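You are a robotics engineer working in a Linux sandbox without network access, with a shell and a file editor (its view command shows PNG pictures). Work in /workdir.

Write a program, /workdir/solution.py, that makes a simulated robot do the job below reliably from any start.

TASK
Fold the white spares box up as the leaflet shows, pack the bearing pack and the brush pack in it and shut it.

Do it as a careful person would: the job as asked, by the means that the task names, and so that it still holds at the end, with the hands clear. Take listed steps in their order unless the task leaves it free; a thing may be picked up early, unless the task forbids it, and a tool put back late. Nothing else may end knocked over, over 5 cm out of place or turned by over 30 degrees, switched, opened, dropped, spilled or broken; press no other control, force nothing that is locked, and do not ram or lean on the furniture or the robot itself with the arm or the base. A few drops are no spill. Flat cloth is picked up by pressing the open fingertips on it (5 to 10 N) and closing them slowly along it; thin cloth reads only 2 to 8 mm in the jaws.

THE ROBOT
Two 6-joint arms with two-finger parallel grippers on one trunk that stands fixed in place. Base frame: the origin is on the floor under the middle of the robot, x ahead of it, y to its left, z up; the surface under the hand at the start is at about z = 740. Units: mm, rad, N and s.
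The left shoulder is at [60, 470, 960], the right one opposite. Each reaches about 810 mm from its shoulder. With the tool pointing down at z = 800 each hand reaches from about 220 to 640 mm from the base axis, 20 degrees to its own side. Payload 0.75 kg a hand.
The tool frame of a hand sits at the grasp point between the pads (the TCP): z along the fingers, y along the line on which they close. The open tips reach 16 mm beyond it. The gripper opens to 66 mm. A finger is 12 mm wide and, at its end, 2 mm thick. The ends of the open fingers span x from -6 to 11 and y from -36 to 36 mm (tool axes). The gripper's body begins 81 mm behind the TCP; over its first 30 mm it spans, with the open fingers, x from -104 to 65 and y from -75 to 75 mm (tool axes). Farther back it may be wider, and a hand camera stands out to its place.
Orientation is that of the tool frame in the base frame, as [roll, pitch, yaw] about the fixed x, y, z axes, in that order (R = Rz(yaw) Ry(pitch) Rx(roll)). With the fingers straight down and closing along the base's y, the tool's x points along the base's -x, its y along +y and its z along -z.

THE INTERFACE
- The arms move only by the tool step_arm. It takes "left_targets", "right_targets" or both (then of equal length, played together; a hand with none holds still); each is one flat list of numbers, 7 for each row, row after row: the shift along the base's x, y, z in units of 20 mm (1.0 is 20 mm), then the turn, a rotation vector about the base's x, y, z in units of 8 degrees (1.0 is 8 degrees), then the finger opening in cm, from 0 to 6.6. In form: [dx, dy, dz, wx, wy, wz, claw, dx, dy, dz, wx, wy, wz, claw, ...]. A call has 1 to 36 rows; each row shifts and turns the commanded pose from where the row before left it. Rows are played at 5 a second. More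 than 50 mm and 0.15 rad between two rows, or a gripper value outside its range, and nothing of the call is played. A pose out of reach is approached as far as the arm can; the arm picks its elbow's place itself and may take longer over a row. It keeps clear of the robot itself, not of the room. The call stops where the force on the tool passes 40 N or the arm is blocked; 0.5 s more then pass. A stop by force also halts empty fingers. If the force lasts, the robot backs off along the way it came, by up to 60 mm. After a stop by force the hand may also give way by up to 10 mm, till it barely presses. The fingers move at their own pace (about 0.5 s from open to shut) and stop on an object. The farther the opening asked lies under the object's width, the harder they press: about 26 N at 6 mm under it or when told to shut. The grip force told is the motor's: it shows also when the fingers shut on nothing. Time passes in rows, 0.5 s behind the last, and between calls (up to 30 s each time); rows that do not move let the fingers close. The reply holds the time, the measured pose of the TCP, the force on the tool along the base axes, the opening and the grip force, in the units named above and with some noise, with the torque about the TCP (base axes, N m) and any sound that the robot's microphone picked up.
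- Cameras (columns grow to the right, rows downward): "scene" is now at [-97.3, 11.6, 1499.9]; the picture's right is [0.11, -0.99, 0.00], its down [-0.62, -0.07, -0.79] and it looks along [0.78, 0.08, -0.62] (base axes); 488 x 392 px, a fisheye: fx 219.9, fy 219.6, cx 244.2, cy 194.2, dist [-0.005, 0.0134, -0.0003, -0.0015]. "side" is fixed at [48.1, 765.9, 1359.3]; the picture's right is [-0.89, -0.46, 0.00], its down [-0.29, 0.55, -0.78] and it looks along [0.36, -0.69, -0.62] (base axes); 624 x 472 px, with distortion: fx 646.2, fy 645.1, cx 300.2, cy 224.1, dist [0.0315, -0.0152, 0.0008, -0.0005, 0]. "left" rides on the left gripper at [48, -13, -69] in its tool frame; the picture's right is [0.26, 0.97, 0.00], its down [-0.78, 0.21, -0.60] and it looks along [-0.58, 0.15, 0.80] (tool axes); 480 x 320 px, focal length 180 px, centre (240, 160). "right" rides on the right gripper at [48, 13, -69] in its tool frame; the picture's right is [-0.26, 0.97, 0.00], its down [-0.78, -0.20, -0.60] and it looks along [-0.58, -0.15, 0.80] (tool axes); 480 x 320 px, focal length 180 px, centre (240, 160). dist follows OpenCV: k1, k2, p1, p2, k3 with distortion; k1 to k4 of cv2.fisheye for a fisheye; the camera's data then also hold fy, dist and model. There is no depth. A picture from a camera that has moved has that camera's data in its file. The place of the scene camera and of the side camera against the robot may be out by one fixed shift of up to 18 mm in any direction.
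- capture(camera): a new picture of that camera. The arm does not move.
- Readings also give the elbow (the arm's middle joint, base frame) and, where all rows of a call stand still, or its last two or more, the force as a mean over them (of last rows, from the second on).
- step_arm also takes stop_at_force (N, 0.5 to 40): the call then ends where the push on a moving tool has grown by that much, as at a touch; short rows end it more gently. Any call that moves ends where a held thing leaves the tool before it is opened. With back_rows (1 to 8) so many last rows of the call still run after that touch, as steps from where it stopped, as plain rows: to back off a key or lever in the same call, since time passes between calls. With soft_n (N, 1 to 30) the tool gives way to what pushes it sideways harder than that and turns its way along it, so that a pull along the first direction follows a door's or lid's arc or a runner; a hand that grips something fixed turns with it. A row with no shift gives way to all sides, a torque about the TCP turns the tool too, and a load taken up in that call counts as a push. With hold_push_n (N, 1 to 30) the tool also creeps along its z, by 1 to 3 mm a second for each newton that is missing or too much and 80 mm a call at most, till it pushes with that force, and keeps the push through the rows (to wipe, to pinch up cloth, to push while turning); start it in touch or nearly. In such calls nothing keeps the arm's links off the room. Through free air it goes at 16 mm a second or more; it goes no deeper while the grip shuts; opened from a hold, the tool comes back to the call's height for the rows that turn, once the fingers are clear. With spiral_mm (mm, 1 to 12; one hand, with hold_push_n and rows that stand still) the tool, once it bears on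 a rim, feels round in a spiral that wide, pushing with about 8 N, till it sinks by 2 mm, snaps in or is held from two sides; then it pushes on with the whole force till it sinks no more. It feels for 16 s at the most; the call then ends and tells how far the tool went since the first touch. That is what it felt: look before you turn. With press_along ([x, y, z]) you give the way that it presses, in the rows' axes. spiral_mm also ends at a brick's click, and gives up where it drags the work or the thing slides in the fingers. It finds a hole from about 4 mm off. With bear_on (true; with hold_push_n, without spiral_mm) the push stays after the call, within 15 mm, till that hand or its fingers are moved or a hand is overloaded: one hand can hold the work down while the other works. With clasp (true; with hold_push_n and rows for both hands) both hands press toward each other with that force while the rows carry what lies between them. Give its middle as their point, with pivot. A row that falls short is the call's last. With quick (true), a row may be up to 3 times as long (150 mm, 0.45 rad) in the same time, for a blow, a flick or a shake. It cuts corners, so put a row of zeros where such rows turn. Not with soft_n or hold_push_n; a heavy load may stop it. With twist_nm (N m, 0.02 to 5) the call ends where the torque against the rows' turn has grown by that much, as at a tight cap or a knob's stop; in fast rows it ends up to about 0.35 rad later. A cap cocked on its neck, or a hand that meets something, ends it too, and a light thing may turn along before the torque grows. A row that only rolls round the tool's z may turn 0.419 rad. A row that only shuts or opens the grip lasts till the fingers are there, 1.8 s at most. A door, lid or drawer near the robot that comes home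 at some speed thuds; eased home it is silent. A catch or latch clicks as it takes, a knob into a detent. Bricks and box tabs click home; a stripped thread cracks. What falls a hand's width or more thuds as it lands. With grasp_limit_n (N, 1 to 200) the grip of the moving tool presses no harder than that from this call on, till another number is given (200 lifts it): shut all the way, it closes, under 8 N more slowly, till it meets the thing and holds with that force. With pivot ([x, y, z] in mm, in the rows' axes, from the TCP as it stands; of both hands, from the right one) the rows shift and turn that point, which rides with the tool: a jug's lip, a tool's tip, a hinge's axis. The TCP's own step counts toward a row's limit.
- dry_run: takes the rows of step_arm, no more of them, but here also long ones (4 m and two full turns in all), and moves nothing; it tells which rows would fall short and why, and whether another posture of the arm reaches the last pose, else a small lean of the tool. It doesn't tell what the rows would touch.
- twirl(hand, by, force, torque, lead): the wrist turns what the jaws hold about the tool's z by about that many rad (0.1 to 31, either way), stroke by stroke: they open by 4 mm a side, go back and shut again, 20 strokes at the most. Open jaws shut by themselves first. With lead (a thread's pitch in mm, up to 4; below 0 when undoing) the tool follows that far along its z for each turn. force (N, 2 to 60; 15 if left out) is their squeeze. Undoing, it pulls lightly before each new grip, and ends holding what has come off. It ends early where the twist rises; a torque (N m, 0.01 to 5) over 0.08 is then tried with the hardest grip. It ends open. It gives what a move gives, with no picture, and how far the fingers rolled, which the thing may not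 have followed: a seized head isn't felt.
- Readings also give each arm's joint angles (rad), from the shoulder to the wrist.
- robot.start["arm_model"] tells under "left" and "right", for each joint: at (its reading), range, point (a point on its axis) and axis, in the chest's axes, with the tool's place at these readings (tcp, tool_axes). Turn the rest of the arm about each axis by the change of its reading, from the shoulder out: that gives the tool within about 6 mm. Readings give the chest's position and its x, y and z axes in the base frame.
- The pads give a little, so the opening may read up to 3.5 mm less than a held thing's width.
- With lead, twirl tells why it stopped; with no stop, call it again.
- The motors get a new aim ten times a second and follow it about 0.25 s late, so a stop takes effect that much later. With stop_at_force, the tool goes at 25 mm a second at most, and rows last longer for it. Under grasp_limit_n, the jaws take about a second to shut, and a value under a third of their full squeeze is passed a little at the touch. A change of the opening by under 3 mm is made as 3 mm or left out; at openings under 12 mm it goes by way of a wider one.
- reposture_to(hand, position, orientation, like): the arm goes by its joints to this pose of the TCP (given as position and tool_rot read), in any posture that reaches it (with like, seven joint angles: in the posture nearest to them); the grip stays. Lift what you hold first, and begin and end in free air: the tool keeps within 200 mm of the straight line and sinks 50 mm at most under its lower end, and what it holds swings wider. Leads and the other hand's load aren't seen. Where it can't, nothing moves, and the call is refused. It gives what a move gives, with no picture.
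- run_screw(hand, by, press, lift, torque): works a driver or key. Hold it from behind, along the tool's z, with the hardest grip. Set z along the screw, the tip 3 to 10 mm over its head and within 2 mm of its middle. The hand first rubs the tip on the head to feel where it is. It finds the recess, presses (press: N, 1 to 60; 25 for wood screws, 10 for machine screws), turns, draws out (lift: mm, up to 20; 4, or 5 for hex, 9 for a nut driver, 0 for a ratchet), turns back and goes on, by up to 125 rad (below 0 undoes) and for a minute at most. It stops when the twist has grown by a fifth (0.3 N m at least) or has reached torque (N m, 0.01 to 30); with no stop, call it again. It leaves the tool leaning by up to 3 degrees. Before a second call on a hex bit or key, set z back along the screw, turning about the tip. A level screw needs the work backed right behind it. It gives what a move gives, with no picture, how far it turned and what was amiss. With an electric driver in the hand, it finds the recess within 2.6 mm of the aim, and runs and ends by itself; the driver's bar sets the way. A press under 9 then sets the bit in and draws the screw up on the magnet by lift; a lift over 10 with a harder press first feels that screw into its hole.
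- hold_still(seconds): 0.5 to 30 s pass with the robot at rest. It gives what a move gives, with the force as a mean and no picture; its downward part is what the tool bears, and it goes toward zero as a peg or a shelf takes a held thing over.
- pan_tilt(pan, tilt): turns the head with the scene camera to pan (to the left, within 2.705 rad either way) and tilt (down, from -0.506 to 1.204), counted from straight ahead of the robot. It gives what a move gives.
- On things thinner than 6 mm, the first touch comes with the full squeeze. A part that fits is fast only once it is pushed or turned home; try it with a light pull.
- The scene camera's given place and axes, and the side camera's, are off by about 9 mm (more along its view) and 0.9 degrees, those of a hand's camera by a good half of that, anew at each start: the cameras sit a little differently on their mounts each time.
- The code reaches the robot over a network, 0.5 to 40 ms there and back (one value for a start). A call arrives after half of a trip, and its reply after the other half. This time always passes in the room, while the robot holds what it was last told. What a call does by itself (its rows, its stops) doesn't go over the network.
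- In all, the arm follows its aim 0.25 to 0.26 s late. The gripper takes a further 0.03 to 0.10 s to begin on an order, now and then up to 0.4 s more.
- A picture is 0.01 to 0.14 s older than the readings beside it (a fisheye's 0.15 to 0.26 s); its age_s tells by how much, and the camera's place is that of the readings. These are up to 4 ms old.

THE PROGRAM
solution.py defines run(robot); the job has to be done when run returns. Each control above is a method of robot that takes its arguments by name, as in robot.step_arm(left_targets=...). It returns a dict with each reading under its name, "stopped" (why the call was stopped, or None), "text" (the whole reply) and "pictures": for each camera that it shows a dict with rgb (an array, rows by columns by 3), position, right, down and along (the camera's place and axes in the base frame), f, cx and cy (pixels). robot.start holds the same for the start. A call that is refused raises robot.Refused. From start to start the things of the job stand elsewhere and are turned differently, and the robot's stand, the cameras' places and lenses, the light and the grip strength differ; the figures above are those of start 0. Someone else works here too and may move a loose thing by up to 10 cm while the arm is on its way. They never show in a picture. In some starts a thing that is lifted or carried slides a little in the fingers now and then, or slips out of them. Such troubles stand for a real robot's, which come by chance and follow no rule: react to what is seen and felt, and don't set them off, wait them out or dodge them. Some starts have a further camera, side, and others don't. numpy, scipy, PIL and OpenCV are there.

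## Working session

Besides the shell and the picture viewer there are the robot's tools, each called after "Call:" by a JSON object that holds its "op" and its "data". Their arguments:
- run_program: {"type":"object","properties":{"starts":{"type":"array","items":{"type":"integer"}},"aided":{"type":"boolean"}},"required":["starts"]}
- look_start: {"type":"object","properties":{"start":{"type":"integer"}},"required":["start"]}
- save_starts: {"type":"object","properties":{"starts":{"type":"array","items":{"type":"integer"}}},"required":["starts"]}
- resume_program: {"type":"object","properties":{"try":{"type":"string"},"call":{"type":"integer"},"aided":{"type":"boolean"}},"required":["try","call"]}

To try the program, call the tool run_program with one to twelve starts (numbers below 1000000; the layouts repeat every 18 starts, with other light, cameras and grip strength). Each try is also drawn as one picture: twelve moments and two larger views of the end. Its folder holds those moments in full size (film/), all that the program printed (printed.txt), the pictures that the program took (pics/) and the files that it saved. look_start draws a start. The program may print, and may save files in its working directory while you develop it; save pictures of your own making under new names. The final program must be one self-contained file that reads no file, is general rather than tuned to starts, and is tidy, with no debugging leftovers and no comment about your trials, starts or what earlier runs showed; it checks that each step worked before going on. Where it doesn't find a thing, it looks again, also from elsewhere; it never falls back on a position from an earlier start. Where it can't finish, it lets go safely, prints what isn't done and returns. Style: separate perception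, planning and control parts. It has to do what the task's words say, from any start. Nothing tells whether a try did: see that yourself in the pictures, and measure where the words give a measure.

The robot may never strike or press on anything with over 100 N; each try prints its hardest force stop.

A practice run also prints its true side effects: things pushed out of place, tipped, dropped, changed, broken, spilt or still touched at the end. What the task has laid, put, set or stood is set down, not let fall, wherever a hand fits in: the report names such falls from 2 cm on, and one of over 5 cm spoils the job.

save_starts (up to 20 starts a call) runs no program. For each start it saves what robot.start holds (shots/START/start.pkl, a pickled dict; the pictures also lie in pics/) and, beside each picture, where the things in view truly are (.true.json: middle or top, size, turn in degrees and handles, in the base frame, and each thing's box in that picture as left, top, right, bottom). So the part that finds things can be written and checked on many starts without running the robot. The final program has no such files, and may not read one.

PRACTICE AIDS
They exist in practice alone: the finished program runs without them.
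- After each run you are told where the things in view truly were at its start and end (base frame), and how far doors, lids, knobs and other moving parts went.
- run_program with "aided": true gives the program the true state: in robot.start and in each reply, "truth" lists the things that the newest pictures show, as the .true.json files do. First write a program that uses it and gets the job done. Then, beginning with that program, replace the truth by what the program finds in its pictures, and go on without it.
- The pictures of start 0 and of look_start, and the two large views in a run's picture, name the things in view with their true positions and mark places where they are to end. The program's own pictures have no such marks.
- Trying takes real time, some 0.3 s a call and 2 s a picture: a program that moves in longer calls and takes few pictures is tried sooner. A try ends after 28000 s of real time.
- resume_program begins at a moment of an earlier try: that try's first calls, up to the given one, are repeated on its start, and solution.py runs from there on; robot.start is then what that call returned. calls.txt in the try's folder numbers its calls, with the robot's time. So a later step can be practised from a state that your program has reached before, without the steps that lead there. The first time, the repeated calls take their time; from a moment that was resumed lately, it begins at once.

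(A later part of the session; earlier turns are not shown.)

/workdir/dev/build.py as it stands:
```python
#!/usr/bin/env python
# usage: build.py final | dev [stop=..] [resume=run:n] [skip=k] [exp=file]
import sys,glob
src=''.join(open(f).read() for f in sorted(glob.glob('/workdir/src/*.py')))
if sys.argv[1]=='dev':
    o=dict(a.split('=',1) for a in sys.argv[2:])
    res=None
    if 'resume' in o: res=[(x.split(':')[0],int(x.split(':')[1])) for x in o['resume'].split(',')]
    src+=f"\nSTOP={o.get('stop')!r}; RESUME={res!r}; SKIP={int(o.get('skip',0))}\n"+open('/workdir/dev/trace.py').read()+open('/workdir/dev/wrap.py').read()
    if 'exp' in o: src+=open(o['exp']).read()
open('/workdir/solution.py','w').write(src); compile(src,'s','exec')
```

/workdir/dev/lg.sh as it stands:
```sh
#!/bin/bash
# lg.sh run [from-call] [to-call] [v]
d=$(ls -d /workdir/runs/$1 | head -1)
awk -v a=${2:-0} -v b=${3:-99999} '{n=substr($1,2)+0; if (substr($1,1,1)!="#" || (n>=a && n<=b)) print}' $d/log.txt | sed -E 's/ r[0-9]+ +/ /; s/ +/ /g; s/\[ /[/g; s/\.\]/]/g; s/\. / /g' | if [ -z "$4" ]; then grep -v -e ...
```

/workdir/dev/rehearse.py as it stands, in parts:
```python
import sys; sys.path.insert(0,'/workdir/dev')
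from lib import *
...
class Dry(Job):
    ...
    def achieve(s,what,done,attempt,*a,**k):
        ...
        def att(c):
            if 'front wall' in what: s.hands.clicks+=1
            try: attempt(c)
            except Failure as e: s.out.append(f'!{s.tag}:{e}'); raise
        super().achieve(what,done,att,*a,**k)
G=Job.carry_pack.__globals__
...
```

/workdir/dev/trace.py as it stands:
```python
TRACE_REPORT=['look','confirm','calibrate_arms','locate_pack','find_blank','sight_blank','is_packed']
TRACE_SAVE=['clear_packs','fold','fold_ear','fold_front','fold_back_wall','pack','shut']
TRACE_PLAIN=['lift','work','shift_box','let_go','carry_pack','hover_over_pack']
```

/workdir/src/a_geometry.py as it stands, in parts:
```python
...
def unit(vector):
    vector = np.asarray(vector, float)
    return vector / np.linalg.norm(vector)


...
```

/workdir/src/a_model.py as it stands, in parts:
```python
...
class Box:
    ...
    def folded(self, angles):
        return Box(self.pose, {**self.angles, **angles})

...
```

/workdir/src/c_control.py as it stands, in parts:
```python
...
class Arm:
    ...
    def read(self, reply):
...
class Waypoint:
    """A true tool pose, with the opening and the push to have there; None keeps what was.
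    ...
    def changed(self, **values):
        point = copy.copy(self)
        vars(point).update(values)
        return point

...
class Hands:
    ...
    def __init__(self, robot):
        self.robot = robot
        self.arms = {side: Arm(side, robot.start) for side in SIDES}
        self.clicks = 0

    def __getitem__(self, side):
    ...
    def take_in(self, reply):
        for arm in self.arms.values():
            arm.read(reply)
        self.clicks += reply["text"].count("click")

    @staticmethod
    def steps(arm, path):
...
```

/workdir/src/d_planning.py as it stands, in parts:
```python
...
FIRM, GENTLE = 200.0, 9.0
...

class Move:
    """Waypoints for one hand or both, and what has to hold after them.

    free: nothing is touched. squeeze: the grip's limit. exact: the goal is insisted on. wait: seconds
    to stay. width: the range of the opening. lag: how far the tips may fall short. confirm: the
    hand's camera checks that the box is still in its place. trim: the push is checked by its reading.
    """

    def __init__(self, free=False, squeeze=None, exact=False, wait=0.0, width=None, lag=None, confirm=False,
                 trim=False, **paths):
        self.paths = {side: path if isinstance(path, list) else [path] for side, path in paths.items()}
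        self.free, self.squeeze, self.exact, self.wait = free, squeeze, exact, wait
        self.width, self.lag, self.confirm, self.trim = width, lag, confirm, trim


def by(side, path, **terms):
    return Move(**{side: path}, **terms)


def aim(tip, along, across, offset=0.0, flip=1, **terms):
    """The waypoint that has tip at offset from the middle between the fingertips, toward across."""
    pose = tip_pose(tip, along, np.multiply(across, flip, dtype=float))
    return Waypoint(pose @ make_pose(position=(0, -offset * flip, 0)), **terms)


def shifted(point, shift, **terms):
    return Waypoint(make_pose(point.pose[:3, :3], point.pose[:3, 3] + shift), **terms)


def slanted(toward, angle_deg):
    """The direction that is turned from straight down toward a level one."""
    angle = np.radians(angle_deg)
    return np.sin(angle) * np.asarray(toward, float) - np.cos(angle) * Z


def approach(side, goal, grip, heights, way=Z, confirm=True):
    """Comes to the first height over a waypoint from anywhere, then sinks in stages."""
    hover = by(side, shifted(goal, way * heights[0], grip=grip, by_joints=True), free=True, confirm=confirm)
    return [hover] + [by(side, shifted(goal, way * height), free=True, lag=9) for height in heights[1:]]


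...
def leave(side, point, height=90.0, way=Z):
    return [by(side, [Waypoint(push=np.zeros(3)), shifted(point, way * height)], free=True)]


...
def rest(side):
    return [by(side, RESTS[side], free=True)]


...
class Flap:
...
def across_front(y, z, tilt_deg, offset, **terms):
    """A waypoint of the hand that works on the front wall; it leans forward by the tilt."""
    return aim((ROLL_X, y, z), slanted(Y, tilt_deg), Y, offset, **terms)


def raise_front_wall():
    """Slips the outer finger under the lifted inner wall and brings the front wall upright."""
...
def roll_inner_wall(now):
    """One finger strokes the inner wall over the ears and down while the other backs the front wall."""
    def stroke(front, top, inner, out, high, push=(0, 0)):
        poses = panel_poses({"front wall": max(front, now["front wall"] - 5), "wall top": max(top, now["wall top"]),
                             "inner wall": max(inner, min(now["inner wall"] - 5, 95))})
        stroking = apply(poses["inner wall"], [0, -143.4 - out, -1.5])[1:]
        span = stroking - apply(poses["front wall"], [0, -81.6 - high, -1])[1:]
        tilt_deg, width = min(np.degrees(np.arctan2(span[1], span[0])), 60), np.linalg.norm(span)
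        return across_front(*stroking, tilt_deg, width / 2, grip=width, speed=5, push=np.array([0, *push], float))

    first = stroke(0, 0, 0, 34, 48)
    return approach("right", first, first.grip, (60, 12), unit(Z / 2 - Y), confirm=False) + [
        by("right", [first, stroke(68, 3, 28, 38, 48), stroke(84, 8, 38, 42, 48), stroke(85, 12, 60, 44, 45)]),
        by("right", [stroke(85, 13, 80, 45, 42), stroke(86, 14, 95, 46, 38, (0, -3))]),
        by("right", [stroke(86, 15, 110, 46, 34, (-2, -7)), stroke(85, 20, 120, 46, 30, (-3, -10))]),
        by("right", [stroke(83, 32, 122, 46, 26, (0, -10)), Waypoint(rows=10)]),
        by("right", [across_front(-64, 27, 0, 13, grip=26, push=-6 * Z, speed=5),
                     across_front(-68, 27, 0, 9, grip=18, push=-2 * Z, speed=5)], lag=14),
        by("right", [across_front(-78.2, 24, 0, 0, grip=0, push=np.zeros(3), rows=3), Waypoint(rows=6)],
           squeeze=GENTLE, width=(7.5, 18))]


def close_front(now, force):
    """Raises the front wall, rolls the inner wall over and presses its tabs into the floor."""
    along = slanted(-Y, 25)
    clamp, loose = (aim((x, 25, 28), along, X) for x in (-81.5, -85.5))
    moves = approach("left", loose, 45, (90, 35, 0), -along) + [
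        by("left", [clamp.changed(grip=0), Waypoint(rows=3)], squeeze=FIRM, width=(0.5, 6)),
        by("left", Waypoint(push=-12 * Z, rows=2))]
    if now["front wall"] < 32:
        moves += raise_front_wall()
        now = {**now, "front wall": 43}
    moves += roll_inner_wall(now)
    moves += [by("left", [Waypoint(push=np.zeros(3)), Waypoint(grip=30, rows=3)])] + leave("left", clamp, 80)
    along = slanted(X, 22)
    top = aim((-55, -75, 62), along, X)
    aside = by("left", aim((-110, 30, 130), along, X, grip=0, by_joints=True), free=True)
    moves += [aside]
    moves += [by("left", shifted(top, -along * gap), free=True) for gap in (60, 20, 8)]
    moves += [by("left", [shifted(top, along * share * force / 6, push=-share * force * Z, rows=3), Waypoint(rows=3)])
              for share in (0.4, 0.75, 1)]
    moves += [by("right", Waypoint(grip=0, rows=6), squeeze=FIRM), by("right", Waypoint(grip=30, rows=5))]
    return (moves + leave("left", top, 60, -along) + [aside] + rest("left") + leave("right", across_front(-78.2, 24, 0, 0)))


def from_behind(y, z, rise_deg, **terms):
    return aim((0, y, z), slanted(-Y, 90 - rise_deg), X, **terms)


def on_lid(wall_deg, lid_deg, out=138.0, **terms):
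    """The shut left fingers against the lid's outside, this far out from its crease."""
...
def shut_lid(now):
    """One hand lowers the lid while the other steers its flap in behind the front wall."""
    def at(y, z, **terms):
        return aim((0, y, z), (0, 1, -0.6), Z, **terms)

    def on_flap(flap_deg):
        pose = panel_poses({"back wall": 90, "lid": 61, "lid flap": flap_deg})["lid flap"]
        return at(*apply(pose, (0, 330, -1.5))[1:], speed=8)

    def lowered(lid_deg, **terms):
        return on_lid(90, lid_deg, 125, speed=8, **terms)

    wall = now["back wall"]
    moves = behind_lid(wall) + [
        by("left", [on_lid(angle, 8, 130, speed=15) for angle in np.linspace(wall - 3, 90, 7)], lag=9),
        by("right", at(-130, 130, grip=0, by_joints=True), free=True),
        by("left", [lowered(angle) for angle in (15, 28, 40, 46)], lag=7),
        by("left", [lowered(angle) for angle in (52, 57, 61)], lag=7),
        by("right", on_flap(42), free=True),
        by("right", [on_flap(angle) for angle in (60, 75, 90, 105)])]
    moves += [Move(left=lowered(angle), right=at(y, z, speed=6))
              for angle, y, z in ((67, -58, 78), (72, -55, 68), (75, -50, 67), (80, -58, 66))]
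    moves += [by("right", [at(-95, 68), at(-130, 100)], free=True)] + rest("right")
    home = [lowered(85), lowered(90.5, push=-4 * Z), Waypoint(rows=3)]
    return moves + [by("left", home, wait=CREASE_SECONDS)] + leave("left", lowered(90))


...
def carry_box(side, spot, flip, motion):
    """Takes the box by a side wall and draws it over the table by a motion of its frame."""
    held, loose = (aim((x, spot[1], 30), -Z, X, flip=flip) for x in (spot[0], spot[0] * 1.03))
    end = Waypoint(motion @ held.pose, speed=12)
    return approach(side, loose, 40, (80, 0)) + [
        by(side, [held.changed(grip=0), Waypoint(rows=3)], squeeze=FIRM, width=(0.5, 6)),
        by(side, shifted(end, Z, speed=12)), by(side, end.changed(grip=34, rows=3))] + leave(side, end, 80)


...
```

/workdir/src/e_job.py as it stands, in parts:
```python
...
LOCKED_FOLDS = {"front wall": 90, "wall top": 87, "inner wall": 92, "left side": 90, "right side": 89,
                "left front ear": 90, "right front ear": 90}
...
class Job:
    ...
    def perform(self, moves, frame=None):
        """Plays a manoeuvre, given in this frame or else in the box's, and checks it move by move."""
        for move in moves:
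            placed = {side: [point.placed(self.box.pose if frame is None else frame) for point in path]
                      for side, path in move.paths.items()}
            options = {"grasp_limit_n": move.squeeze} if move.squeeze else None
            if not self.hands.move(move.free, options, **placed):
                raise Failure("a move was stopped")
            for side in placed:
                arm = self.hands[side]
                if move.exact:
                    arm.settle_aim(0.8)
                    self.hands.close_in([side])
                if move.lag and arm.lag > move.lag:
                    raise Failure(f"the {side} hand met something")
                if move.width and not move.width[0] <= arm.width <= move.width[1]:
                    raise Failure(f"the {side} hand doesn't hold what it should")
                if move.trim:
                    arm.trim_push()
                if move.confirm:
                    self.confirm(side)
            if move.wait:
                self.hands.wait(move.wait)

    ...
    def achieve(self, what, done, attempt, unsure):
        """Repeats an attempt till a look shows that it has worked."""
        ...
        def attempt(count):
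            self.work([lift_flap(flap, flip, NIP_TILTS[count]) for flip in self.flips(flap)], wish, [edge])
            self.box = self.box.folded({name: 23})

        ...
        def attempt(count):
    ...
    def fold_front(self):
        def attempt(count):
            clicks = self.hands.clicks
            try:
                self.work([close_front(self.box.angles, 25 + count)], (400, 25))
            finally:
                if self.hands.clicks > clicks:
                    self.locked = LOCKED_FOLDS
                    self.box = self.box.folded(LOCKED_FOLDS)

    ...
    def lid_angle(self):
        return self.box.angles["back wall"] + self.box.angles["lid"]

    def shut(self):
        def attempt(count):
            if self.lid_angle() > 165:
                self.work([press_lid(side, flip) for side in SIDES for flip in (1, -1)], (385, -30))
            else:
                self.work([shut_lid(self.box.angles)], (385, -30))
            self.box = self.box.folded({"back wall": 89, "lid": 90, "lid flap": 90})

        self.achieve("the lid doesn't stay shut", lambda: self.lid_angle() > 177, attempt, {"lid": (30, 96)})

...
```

View /workdir/runs/046_start7/film.png

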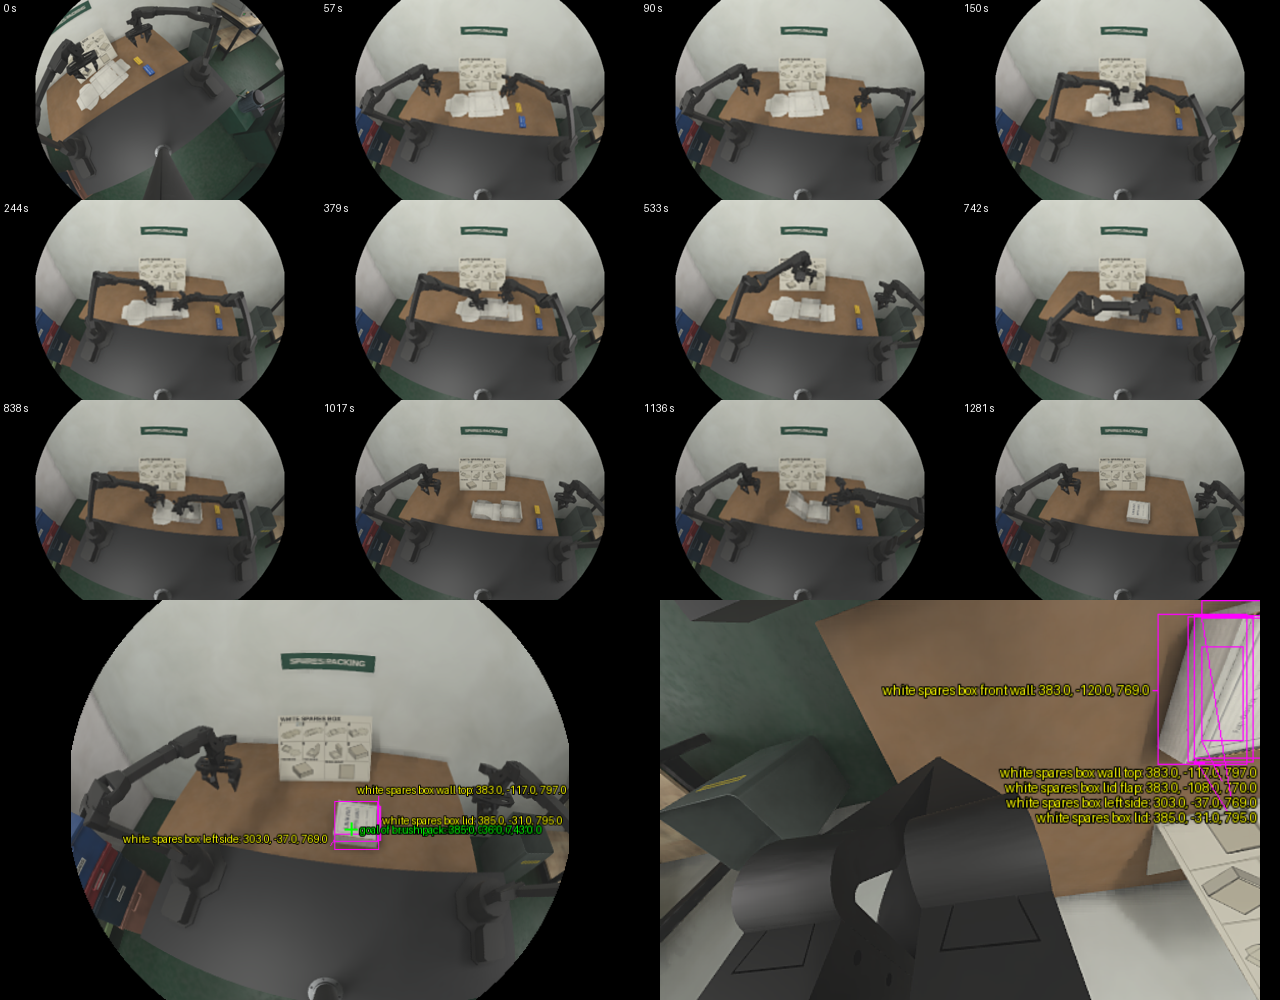

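```bash
cd /workdir && dev/lg.sh 046* 331 341 v | grep -v " fit " | cut -c1-170; dev/lg.sh 046* 374 400 v | grep -v " fit " | cut -c1-170;  dev/lg.sh 046* 616 640 v | grep -v " fit " | sed -E 's/(LF|RF|LB|RB|I|T|L|R|F)=-?[0-9]+ //g' | cut -c1-200
```

```text
#331 t616 TOUCH l tip[-82.7 23.8 27.2] lag[-1.2 -1.2 -0.8] F[-4 3 2] w1.7 | LF=88 LB=89 I=72 L=90 T=20 F=51 LW=1 RF=89 RB=91 R=85 
#332 t617 TOUCH l tip[-82.3 23.9 26.7] lag[-0.8 -1.1 -1.3] F[-3 1 15] w1.7 | LF=88 LB=89 I=72 L=90 T=20 F=51 LW=1 RF=89 RB=91 R=85 
#333 t620 free r tip[42.1 -166.7 83 ] lag[0.1 -1.6 0.3] F[-3 -3 2] w40.6 | 
#334 t621 free r tip[43.9 -122.1 61.7] lag[1.9 0.1 0.5] F[-4 -3 2] w40.6 | 
#335 t624 TOUCH r tip[43.2 -66.9 55.1] lag[1.2 -2.2 0.7] F[-6 -7 2] w49.8 | LF=89 LB=89 I=79 L=90 T=21 F=80 LW=1 RF=89 RB=91 R=85 
#336 t626 TOUCH r tip[42.3 -64.4 43.4] lag[0.3 -1.5 -3.2] F[-6 -6 2] w49.8 | LF=89 LB=89 I=90 L=90 T=25 F=81 LW=1 RF=89 RB=91 R=85 
#337 t627 TOUCH r tip[39 -76 15.2] lag[-3 -7.6 -16.6] F[-6 -6 3] w37.2 | LF=90 LB=89 I=125 L=90 T=34 F=90 LW=1 RF=90 RB=91 R=89 
#338 t630 TOUCH r tip[36.4 -74.9 11.3] lag[-5.6 -2.3 -14.8] F[-6 -6 3] w29.1 | LF=90 LB=89 I=128 L=90 T=35 F=90 LW=1 RF=90 RB=91 R=89 
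#339 t632 !! stopped in row 3 (right hand): the held thing left the tool; the commanded pose is now the measured one
#339 t632 TOUCH r tip[35.5 -74.9 19.4] lag[0 0 0] F[-6 -6 1] w18.5 | LF=90 LB=89 I=126 L=92 T=41 F=90 LW=1 B=1 RF=90 RB=91 R=89 STOPPED
#339 t632 FAIL in work : a move was stopped
#339 t632 -- let_go 
#340 t634 TOUCH r tip[35 -73.5 19 ] lag[-0.5 1.5 -0.4] F[-2 -2 -0] w34.2 | LF=90 LB=89 I=120 L=89 T=32 F=89 LW=1 RF=90 RB=91 R=89 
#341 t635 free r tip[34.2 -76.7 115.2] lag[-1.3 -2.9 -3.8] F[-2 -1 -4] w34.2 | 
#374 t709 free l tip[-85.7 24.2 29 ] lag[-0.2 -0.8 1 ] F[-3 3 2] w45.4 | 
#375 t711 TOUCH l tip[-81.8 23.2 28.5] lag[-0.3 -1.8 0.5] F[-5 4 3] w1.7 | LF=88 LB=89 I=76 L=90 T=22 F=52 LW=1 RF=89 RB=91 R=85 
#376 t712 TOUCH l tip[-81.3 23.4 28.1] lag[0.2 -1.6 0.1] F[-4 4 16] w1.7 | LF=88 LB=89 I=76 L=90 T=22 F=52 LW=1 RF=89 RB=91 R=85 
#377 t715 free r tip[42.8 -163.8 81.2] lag[0.8 -1.3 -0.4] F[-5 -2 2] w38.9 | 
#378 t716 free r tip[41.5 -120.4 60.7] lag[-0.5 -0.9 0.6] F[-5 -3 2] w38.9 | 
#379 t720 TOUCH r tip[43.5 -66.8 54.6] lag[1.5 -2 1.6] F[-6 -7 2] w48.2 | LF=89 LB=89 I=79 L=90 T=22 F=82 LW=1 RF=89 RB=91 R=85 
#380 t721 TOUCH r tip[42.4 -65.1 42.9] lag[0.4 -2.2 -3.6] F[-5 -6 1] w48.2 | LF=89 LB=89 I=89 L=90 T=26 F=82 LW=1 RF=89 RB=91 R=85 
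#381 t722 TOUCH r tip[39.9 -77.3 15.3] lag[-2.1 -8.9 -16.5] F[-7 -5 2] w37.2 | LF=90 LB=89 I=124 L=90 T=35 F=90 LW=1 RF=90 RB=91 R=89 
#382 t725 TOUCH r tip[37.5 -76.1 12.6] lag[-4.5 -3.6 -13.5] F[-5 -5 1] w29.1 | LF=90 LB=89 I=126 L=90 T=36 F=90 LW=1 RF=90 RB=91 R=89 
#383 t726 TOUCH r tip[34.1 -76.2 15.8] lag[-7.9 0.8 -11.2] F[7 8 -5] w18.5 | LF=90 LB=89 I=126 L=92 T=41 F=90 LW=1 B=1 RF=90 RB=91 R=89 
#384 t728 TOUCH r tip[36 -77 16.6] lag[-6 1.2 -7.4] F[7 10 -5] w14.3 | LF=90 LB=89 I=125 L=92 T=47 F=90 LW=1 B=1 RF=90 RB=91 R=89 
#385 t730 TOUCH l tip[-81.1 23 26.8] lag[0.4 -2 -1.2] F[-2 1 1] w29.7 | LF=90 LB=89 I=124 L=92 T=50 F=90 LW=1 B=1 RF=90 RB=91 R=89 
#386 t732 free l tip[-82.6 25.5 108.8] lag[-1.1 0.5 0.8] F[0 0 -4] w29.7 | 
#387 t734 free l tip[-109.6 29.4 128.1] lag[0.4 -0.6 -1.9] F[-1 5 -0] w0.0 | 
#388 t735 free l tip[-76.4 -73.9 119.5] lag[1.1 1.1 1.9] F[-3 8 -0] w0.0 | 
#389 t736 free l tip[-60.9 -77.3 82.9] lag[1.6 -2.3 2.4] F[-0 1 2] w0.0 | 
#390 t737 free l tip[-57.7 -76.6 70.4] lag[0.3 -1.6 1 ] F[-3 8 1] w0.0 | 
#391 t738 TOUCH l tip[-56.8 -79.3 66.2] lag[-2.5 -4.3 5.9] F[-5 7 18] w0.0 | LF=90 LB=89 I=119 L=92 T=60 F=90 LW=1 B=-1 RF=90 RB=91 R=89 
#392 t740 TOUCH l tip[-56.6 -80.5 65.1] lag[-2.9 -5.5 6.3] F[-3 0 29] w0.0 | LF=90 LB=89 I=112 L=92 T=68 F=90 LW=1 B=-1 RF=90 RB=91 R=89 
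#393 t742 TOUCH l tip[-56.1 -81.1 64.6] lag[-2.8 -6.1 7 ] F[-3 -1 39] w0.0 | LF=90 LB=89 I=109 L=92 T=71 F=90 LW=1 B=-1 RF=90 RB=91 R=89 
#394 t744 !! heard: click, click
#394 t744 TOUCH r tip[43.6 -82.1 21.5] lag[1.6 -3.9 -2.5] F[4 3 -7] w8.1 | LF=90 LB=89 I=99 L=91 T=82 F=90 LW=1 B=-1 RF=90 RB=91 R=89 
#395 t745 TOUCH r tip[43.2 -80.8 22 ] lag[1.2 -2.6 -2 ] F[8 6 -1] w29.4 | LF=90 LB=89 I=91 L=91 T=90 F=90 LW=1 RF=90 RB=91 R=89 
#396 t747 free l tip[-79.4 -74.7 114 ] lag[-1.9 0.3 -3.6] F[-0 1 -4] w0.0 | 
#397 t749 free l tip[-109.9 29.5 129.6] lag[0.1 -0.5 -0.4] F[2 -6 0] w0.0 | 
#398 t752 free l tip[-91.4 371.3 245.8] lag[0.1 -0.4 0.9] F[4 -1 1] w0.0 | 
#399 t753 free r tip[42.6 -79.8 114.4] lag[0.6 -1.6 0.4] F[-2 -1 -2] w29.4 | 
#400 t755 free r tip[-85.1 -54.5 198.1] lag[-0.5 0.9 0.1] F[2 5 -1] w66.1 | 
#616 t1210 CHECKPOINT shut call 616
#616 t1210 -- work 
#618 t1221 free r tip[-83.5 -366.1 245.5] lag[1.3 -0.1 0.6] F[3 2 2] w63.8 | 
#619 t1225 free l tip[2.2 328.6 177.1] lag[2.2 -0.2 -1 ] F[-2 1 1] w0.0 | 
#620 t1227 free l tip[-2.3 313.6 79.9] lag[-2.3 -0.1 1.8] F[-4 -1 3] w0.0 | 
#621 t1228 free l tip[0.1 260.2 76.6] lag[0.1 1.5 -1.6] F[-4 -0 3] w0.0 | 
#622 t1233 TOUCH l tip[0.8 67.4 185.3] lag[0.8 -0.8 -0.5] F[-4 3 1] w0.0 | LW=97 B=89 D=11 K=70 RW=98 
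#623 t1236 free r tip[-0.1 -130.9 127.3] lag[-0.1 -0.9 -2.7] F[-3 -2 2] w0.0 | 
#624 t1239 TOUCH l tip[1.6 -6.6 146.3] lag[1.6 0.4 1.8] F[-5 6 1] w0.0 | LW=97 B=90 D=46 K=70 RW=98 
#625 t1241 TOUCH l tip[1.3 -26.4 123.1] lag[1.3 0.1 3.8] F[-3 7 1] w0.0 | LW=97 B=90 D=61 K=70 RW=98 
#626 t1242 free r tip[-0.4 -93.4 123.5] lag[-0.4 -1.1 -1.2] F[-3 -2 2] w0.0 | 
#627 t1245 TOUCH r tip[0.2 -66.7 92.8] lag[0.2 -1.5 0.1] F[-3 -5 2] w0.0 | LW=97 B=90 D=62 K=104 RW=98 
#628 t1246 TOUCH l tip[0.7 -33 111.7] lag[0.7 -0.7 3.6] F[-5 7 2] w0.0 r tip[1.6 -60.4 76.2] lag[1.6 -2.4 -1.8] F[-4 -4 2] w0.0 | LW=97 B=88 D=71 K=114 RW=98 
#629 t1247 TOUCH l tip[1 -36.6 102.4] lag[1 -0.5 3.9] F[-5 7 3] w0.0 r tip[1.6 -57 67.3] lag[1.6 -2 -0.7] F[-3 -6 3] w0.0 | LW=97 B=87 D=76 K=121 RW=98 
#630 t1247 TOUCH l tip[1.1 -38.8 99.1] lag[1.1 -0.7 6.5] F[-6 7 3] w0.0 r tip[1.5 -51.9 65.7] lag[1.5 -1.9 -1.3] F[-4 -5 0] w0.0 | LW=97 B=88 D=76 K=133 RW=98 
#631 t1248 TOUCH l tip[0.8 -42.1 91 ] lag[0.8 -1.4 8.6] F[-6 7 4] w0.0 r tip[-0.6 -59.6 63.6] lag[-0.6 -1.6 -2.4] F[5 1 -7] w0.0 | LW=97 B=90 D=79 K=130 RW=98 
#632 t1250 free r tip[0.3 -126.8 102.9] lag[0.3 3.2 2.9] F[4 2 -3] w0.0 | 
#633 t1253 free r tip[-89.3 -368 244.7] lag[-4.5 -1.9 -0.3] F[3 0 -0] w0.0 | 
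#634 t1255 TOUCH l tip[0.5 -44.8 62.1] lag[0.5 -1.3 1.5] F[-2 4 6] w0.0 | LW=97 B=90 D=93 K=87 RW=98 
#636 t1265 free l tip[-1.2 -45.2 151.2] lag[-1.2 -1.8 -0.4] F[-1 1 -3] w0.0 | 
#637 t1270 free l tip[-13 31.9 266.3] lag[-0.7 -0.1 1.1] F[0 1 -4] w66.1 | 
#638 t1270 >> look cpu0.5 (384.3,-38.0,739.0,-1.0) err [-0.1 0.4 -1 0 ] F=90/90 T=87/88 I=92/91 B=81/88 D=96/94 K=90/86 L=90/91 LW=96/97 LF=90/90 LB=86/90 R=89/90 RW=97/98 RF=90/90 RB=91/90
#640 t1281 free l tip[-91.9 438 245.8] lag[0.4 1.7 0.8] F[4 -1 1] w66.1 | 
#640 t1281 >> end (384.3,-38.0,739.0,-1.0) err [-0 0.4 -1 -0 ] F=90/90 T=87/88 I=92/91 B=81/88 D=96/94 K=90/86 L=90/91 LW=96/97 LF=90/90 LB=86/90 R=89/90 RW=97/98 RF=90/90 RB=91/90
```

```bash
cd /workdir && cat > dev/ed.py <<'E'
P,C,D,J,M,G='/workdir/src/b_perception.py','/workdir/src/c_control.py','/workdir/src/d_planning.py','/workdir/src/e_job.py','/workdir/src/a_model.py','/workdir/src/a_geometry.py'
def sub(f,a,b):
    s=open(f).read(); assert s.count(a)==1,(f,a,s.count(a)); open(f,'w').write(s.replace(a,b))
def between(f,a,b,new):
    s=open(f).read(); assert s.count(a)==1,(f,a,s.count(a)); i=s.index(a); j=s.index(b,i+1); open(f,'w').write(s[:i]+new+s[j:])
E
python - <<'E'
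import sys; sys.path.insert(0,'/workdir/dev')
from ed import *
between(D,'class Move:','def by(','''class Move:
    """Waypoints for one hand or both, how to play them, and what has to hold after them."""

    free = False         # nothing is touched
    squeeze = None       # the limit of the grip
    sliding = False      # the jaws slide along what they touch, so they may lose it
    till_click = False   # left out once the tabs have clicked
    exact = False        # the goal is insisted on
    trim = False         # the push is corrected by its reading
    wait = 0.0           # seconds to stay
    width = None         # the range that the opening has to be in
    lag = None           # how far the fingertips may fall short
    confirm = False      # the hand's camera checks that the box is still in its place

    def __init__(self, paths, **terms):
        self.paths = {side: path if isinstance(path, list) else [path] for side, path in paths.items()}
        vars(self).update(terms)


''')
sub(D,'return Move(**{side: path}, **terms)','return Move({side: path}, **terms)')
sub(D,'Move(left=lowered(angle), right=at(y, z, speed=6))','Move({"left": lowered(angle), "right": at(y, z, speed=6)})')
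between(D,'    first = stroke(0, 0, 0, 34, 48)','def from_behind','''    first = stroke(0, 0, 0, 34, 48)
    strokes = [
        [first, stroke(68, 3, 28, 38, 48), stroke(84, 8, 38, 42, 48), stroke(85, 12, 60, 44, 45)],
        [stroke(85, 13, 80, 45, 42), stroke(86, 14, 95, 46, 38, (0, -3))],
        [stroke(86, 15, 110, 46, 34, (-2, -7)), stroke(85, 20, 120, 46, 30, (-3, -10))],
        [stroke(83, 32, 122, 46, 26, (0, -9)), Waypoint(rows=8)],
        [across_front(-64, 28, 0, 13, grip=26, push=-4 * Z, speed=5),
         across_front(-68, 28, 0, 9, grip=18, push=np.zeros(3), speed=5)]]
    both_walls = [across_front(-78.2, 26, 0, 0, grip=0, rows=3), Waypoint(rows=6)]
    return (approach("right", first, first.grip, (60, 12), unit(Z / 2 - Y), confirm=False)
            + [by("right", path, sliding=True) for path in strokes]
            + [by("right", both_walls, sliding=True, squeeze=GENTLE, width=(7.5, 18), lag=18)])


def press_tabs():
    """Presses on the wall's top, while the right hand holds the walls together, till the tabs click."""
    along = slanted(X, 22)
    aside = by("left", aim((-110, 30, 130), along, X, grip=0, by_joints=True), free=True)
    moves = [aside, by("left", aim((-55 - 22, -72, 118), along, X), free=True)]
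    for y in (-71.5, -74.5, -69):
        top = aim((-55, y, 62), along, X)
        moves += [by("left", shifted(top, -along * gap, push=np.zeros(3)), free=True, till_click=True) for gap in (20, 8)]
        moves += [by("left", [shifted(top, along * force / 6, push=-force * Z, rows=3), Waypoint(rows=3)], till_click=True)
                  for force in (10, 18, 24)]
        moves += [by("right", Waypoint(grip=0, rows=6), squeeze=squeeze, sliding=True, till_click=True)
                  for squeeze in (FIRM, GENTLE)]
    return moves + leave("left", top, 60, -along) + [by("right", Waypoint(grip=30, rows=3)), aside] + rest("left")


def close_front(now):
    """Raises the front wall, rolls the inner wall over and presses its tabs into the floor."""
    along = slanted(-Y, 25)
    clamp, loose = (aim((x, 25, 28), along, X) for x in (-81.5, -85.5))
    moves = approach("left", loose, 45, (90, 35, 0), -along) + [
        by("left", [clamp.changed(grip=0), Waypoint(rows=3)], squeeze=FIRM, width=(0.5, 6)),
        by("left", Waypoint(push=-12 * Z, rows=2))]
    if now["front wall"] < 32:
        moves += raise_front_wall()
        now = {**now, "front wall": 43}
    moves += roll_inner_wall(now)
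    moves += [by("left", [Waypoint(push=np.zeros(3)), Waypoint(grip=30, rows=3)])] + leave("left", clamp, 80)
    return moves + press_tabs() + leave("right", across_front(-78.2, 24, 0, 0))


''')
sub(D,'(-55 - 22, -72, 118)','(-77, -72, 118)')
sub(D,'''by(side, shifted(end, Z, speed=12)), by(side,''','''by(side, shifted(end, Z, speed=12), width=(0.5, 6)), by(side,''')
sub(C,'''        self.clicks = 0
''','''        self.clicks, self.lost_hold = 0, False
''')
sub(C,'''        self.clicks += reply["text"].count("click")
''','''        self.clicks += reply["text"].count("click")
        self.lost_hold = "left the tool" in reply["text"]
''')
sub(J,'''        for move in moves:
            placed =''','''        clicks = self.hands.clicks
        for move in moves:
            if move.till_click and self.hands.clicks > clicks:
                continue
            placed =''')
sub(J,'''            if not self.hands.move(move.free, options, **placed):
                raise''','''            played = self.hands.move(move.free, options, **placed)
            if not played and move.sliding and self.hands.lost_hold:
                played = self.hands.move(move.free, options, **placed)
            if not played:
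                raise''')
sub(J,'close_front(self.box.angles, 25 + count)','close_front(self.box.angles)')
sub(J,'''            self.box = self.box.folded({"back wall": 89, "lid": 90, "lid flap": 90})

        self.achieve("the lid doesn't stay shut", lambda: self.lid_angle() > 177, attempt, {"lid": (30, 96)})''','''            self.box = self.box.folded({"back wall": 88, "lid": 93, "lid flap": 88})

        self.achieve("the lid doesn't stay shut", lambda: self.lid_angle() > 175, attempt, {"lid": (30, 96)})''')
sub('/workdir/dev/rehearse.py',"if 'front wall' in what: s.hands.clicks+=1\n            try: attempt(c)","try:\n                attempt(c)\n                if 'front wall' in what: s.locked=LOCKED_FOLDS; s.box=s.box.folded(LOCKED_FOLDS)")
E
cat > dev/reh.sh <<'E'
#!/bin/bash
cd /workdir; for i in "0 1 2" "3 4 5" "6 7 8" "9 10 11" "12 13 14" "15 16 17"; do OMP_NUM_THREADS=1 python dev/rehearse.py $i > "tmp/reh_${i%% *}.txt" 2>&1 & done; wait; for i in 0 3 6 9 12 15; do cat tmp/reh_$i.txt; done | grep -v '^ *$' | sed -E 's/,740.0//g; s/\.0//g' | cut -c1-330
E
chmod +x dev/reh.sh; nproc; dev/reh.sh
```

```text
2
0 (426,119,-10.1) near 244 right -500 far 612 sim 921s cpu 5s be(0, 1)(320,-370,0) br(0, 1)(460,-370,0) [I^>400,-30,0] [RB>400,30,0] [K>392,-130,0] [B>385,-30,0] be(0, 1)(385,-46,742.9,0) br(8, 1)(385,9,742.9,0)
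1 (449,91,4.5) near 336 right -504 far 704 sim 1005s cpu 6s be(0, 1)(406,-370,0) br(24, 1)(546,-370,-22.9) [L^>475,115,4] [R^>415,85,4] [I^>400,-30,0] [RB>400,30,0] [F>445,-5,-10] [K>407,-130,0] [LW^>422,-55,-10] [LW>407,-130,0] [B>400,-30,0] be(0, 1)(400,-46,742.9,-0) br(8, 1)(400,9,742.9,-0)
2 (396,147,33.1) near 240 right -548 far 596 sim 951s cpu 6s be(0, 1)(320,-370,0) br(0, 1)(460,-370,0) [L^>415,85,33] [L>430,10,33] [I^>400,-30,0] [RB>400,30,0] [K>392,-130,0] [B>385,-30,0] be(0, 1)(385,-46,742.9,0) br(8, 1)(385,9,742.9,0)
3 (428,100,-7.8) near 288 right -548 far 644 sim 975s cpu 6s be(0, 1)(358,-370,0) br(8, 1)(498,-370,0) [R^>385,85,-8] [R>430,115,-8] [I^>400,-30,0] [RB>400,30,0] [K>392,-130,0] [LW^>422,-115,0] [B>385,-30,0] be(0, 1)(385,-46,742.9,0) br(8, 1)(385,9,742.9,0)
4 (362,61,32.3) near 240 right -552 far 588 sim 952s cpu 6s be(0, 1)(320,-370,0) br(0, 1)(460,-370,0) [L^>415,85,32] [L>430,10,32] [I^>400,-30,0] [RB>400,30,0] [K>392,-130,0] [B>385,-30,0] be(0, 1)(385,-46,742.9,-0) br(8, 1)(385,9,742.9,-0)
5 (464,157,9.4) near 240 right -496 far 592 sim 932s cpu 6s be(0, 1)(320,-370,0) br(16, 1)(460,-370,0) [L>415,85,9] [I^>400,-30,0] [RB>400,30,0] [K>392,-130,0] [B>385,-30,0] be(0, 1)(385,-46,742.9,-0) br(8, 1)(385,9,742.9,-0)
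6 (321,182,12.2) near 240 right -500 far 548 sim 943s cpu 6s be(0, -1)(320,-370,0) br(0, 1)(460,-370,0) [L^>415,85,12] [I^>400,-30,0] [RB>400,30,0] [K>392,-130,0] [B>385,-30,0] be(0, 1)(385,-46,742.9,-0) br(8, 1)(385,9,742.9,-0)
7 (476,82,12.3) near 240 right -552 far 596 sim 934s cpu 5s be(0, 1)(320,-370,0) br(0, 1)(460,-370,0) [R^>400,85,12] [I^>400,-30,0] [RB>400,30,0] [K>392,-130,0] [B>385,-30,0] be(0, 1)(385,-46,742.9,0) br(8, 1)(385,9,742.9,0)
8 (402,132,-1.3) near 240 right -544 far 604 sim 918s cpu 5s be(0, 1)(320,-370,0) br(0, 1)(460,-370,0) [I^>400,-30,0] [RB>400,30,0] [K>392,-130,0] [B>385,-30,0] be(0, 1)(385,-46,742.9,-0) br(8, 1)(385,9,742.9,-0)
9 (375,45,-5.5) near 228 right -548 far 620 sim 929s cpu 5s be(0, 1)(320,-370,0) br(0, 1)(460,-370,0) [L^>400,85,-6] [I^>400,-30,0] [RB>400,30,0] [K>392,-130,0] [B>385,-30,0] be(0, 1)(385,-46,742.9,0) br(8, 1)(385,9,742.9,0)
10 (417,134,-23) near 240 right -552 far 656 sim 949s cpu 6s be(0, 1)(320,-370,0) br(0, 1)(460,-370,0) [L>445,175,-23] [R^>400,85,0] [I^>400,-30,0] [RB>400,30,0] [K>392,-130,0] [B>385,-30,0] be(0, 1)(385,-46,742.9,-0) br(8, 1)(385,9,742.9,-0)
11 (442,63,-8.4) near 228 right -552 far 616 sim 960s cpu 6s be(0, -1)(320,-370,0) br(0, 1)(460,-370,0) [R^>385,85,-8] [R>430,130,-8] [I^>400,-30,0] [RB>400,30,0] [K>392,-130,0] [B>385,-30,0] be(0, 1)(385,-46,742.9,0) br(8, 1)(385,9,742.9,0)
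12 (424,135,26.6) near 236 right -556 far 624 sim 933s cpu 6s br(0, 1)(320,-370,0) be(0, 1)(460,-370,0) [L>430,40,27] [I^>400,-30,0] [RB>400,30,0] [K>392,-130,0] [B>385,-30,0] be(0, 1)(385,-46,742.9,-0) br(0, 1)(385,9,742.9,-0)
13 (391,78,-28.3) near 244 right -544 far 608 sim 951s cpu 6s be(0, 1)(320,-370,0) br(8, 1)(460,-370,0) [L>445,175,-28] [R^>400,85,0] [I^>400,-30,0] [RB>400,30,0] [K>392,-130,0] [B>385,-30,0] be(0, 1)(385,-46,742.9,-0) br(8, 1)(385,9,742.9,-0)
14 (452,123,-3.7) near 240 right -552 far 668 sim 931s cpu 5s be(0, 1)(320,-370,0) br(0, 1)(460,-370,0) [R^>400,85,-4] [I^>400,-30,0] [RB>400,30,0] [K>392,-130,0] [B>385,-30,0] be(0, 1)(385,-46,742.9,-0) br(8, 1)(385,9,742.9,-0)
15 (443,40,-16.2) near 244 right -548 far 632 sim 981s cpu 6s be(0, 1)(320,-370,0) br(0, 1)(460,-370,0) [L^>400,85,-16] [L>445,160,-16] [R^>385,85,-16] [R>445,160,-16] [I^>400,-30,0] [RB>400,30,0] [K>392,-130,0] [B>385,-30,0] be(0, 1)(385,-46,742.9,-0) br(8, 1)(385,9,742.9,-0)
16 (426,77,8.4) near 240 right -560 far 576 sim 913s cpu 5s be(0, 1)(320,-370,0) br(0, 1)(460,-370,0) [I^>400,-30,0] [RB>400,30,0] [K>392,-130,0] [B>385,-30,0] be(0, 1)(385,-46,742.9,-0) br(8, 1)(385,9,742.9,-0)
17 (420,94,-3.5) near 292 right -552 far 652 sim 940s cpu 6s be(0, 1)(362,-370,0) br(8, 1)(502,-370,0) [I^>400,-30,0] [RB>400,30,0] [K>392,-130,0] [LW^>422,-115,0] [B>385,-30,0] be(0, 1)(385,-46,742.9,0) br(8, 1)(385,9,742.9,0)
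```

```bash
cd /workdir && python dev/build.py dev
```

```text
(no output)
```

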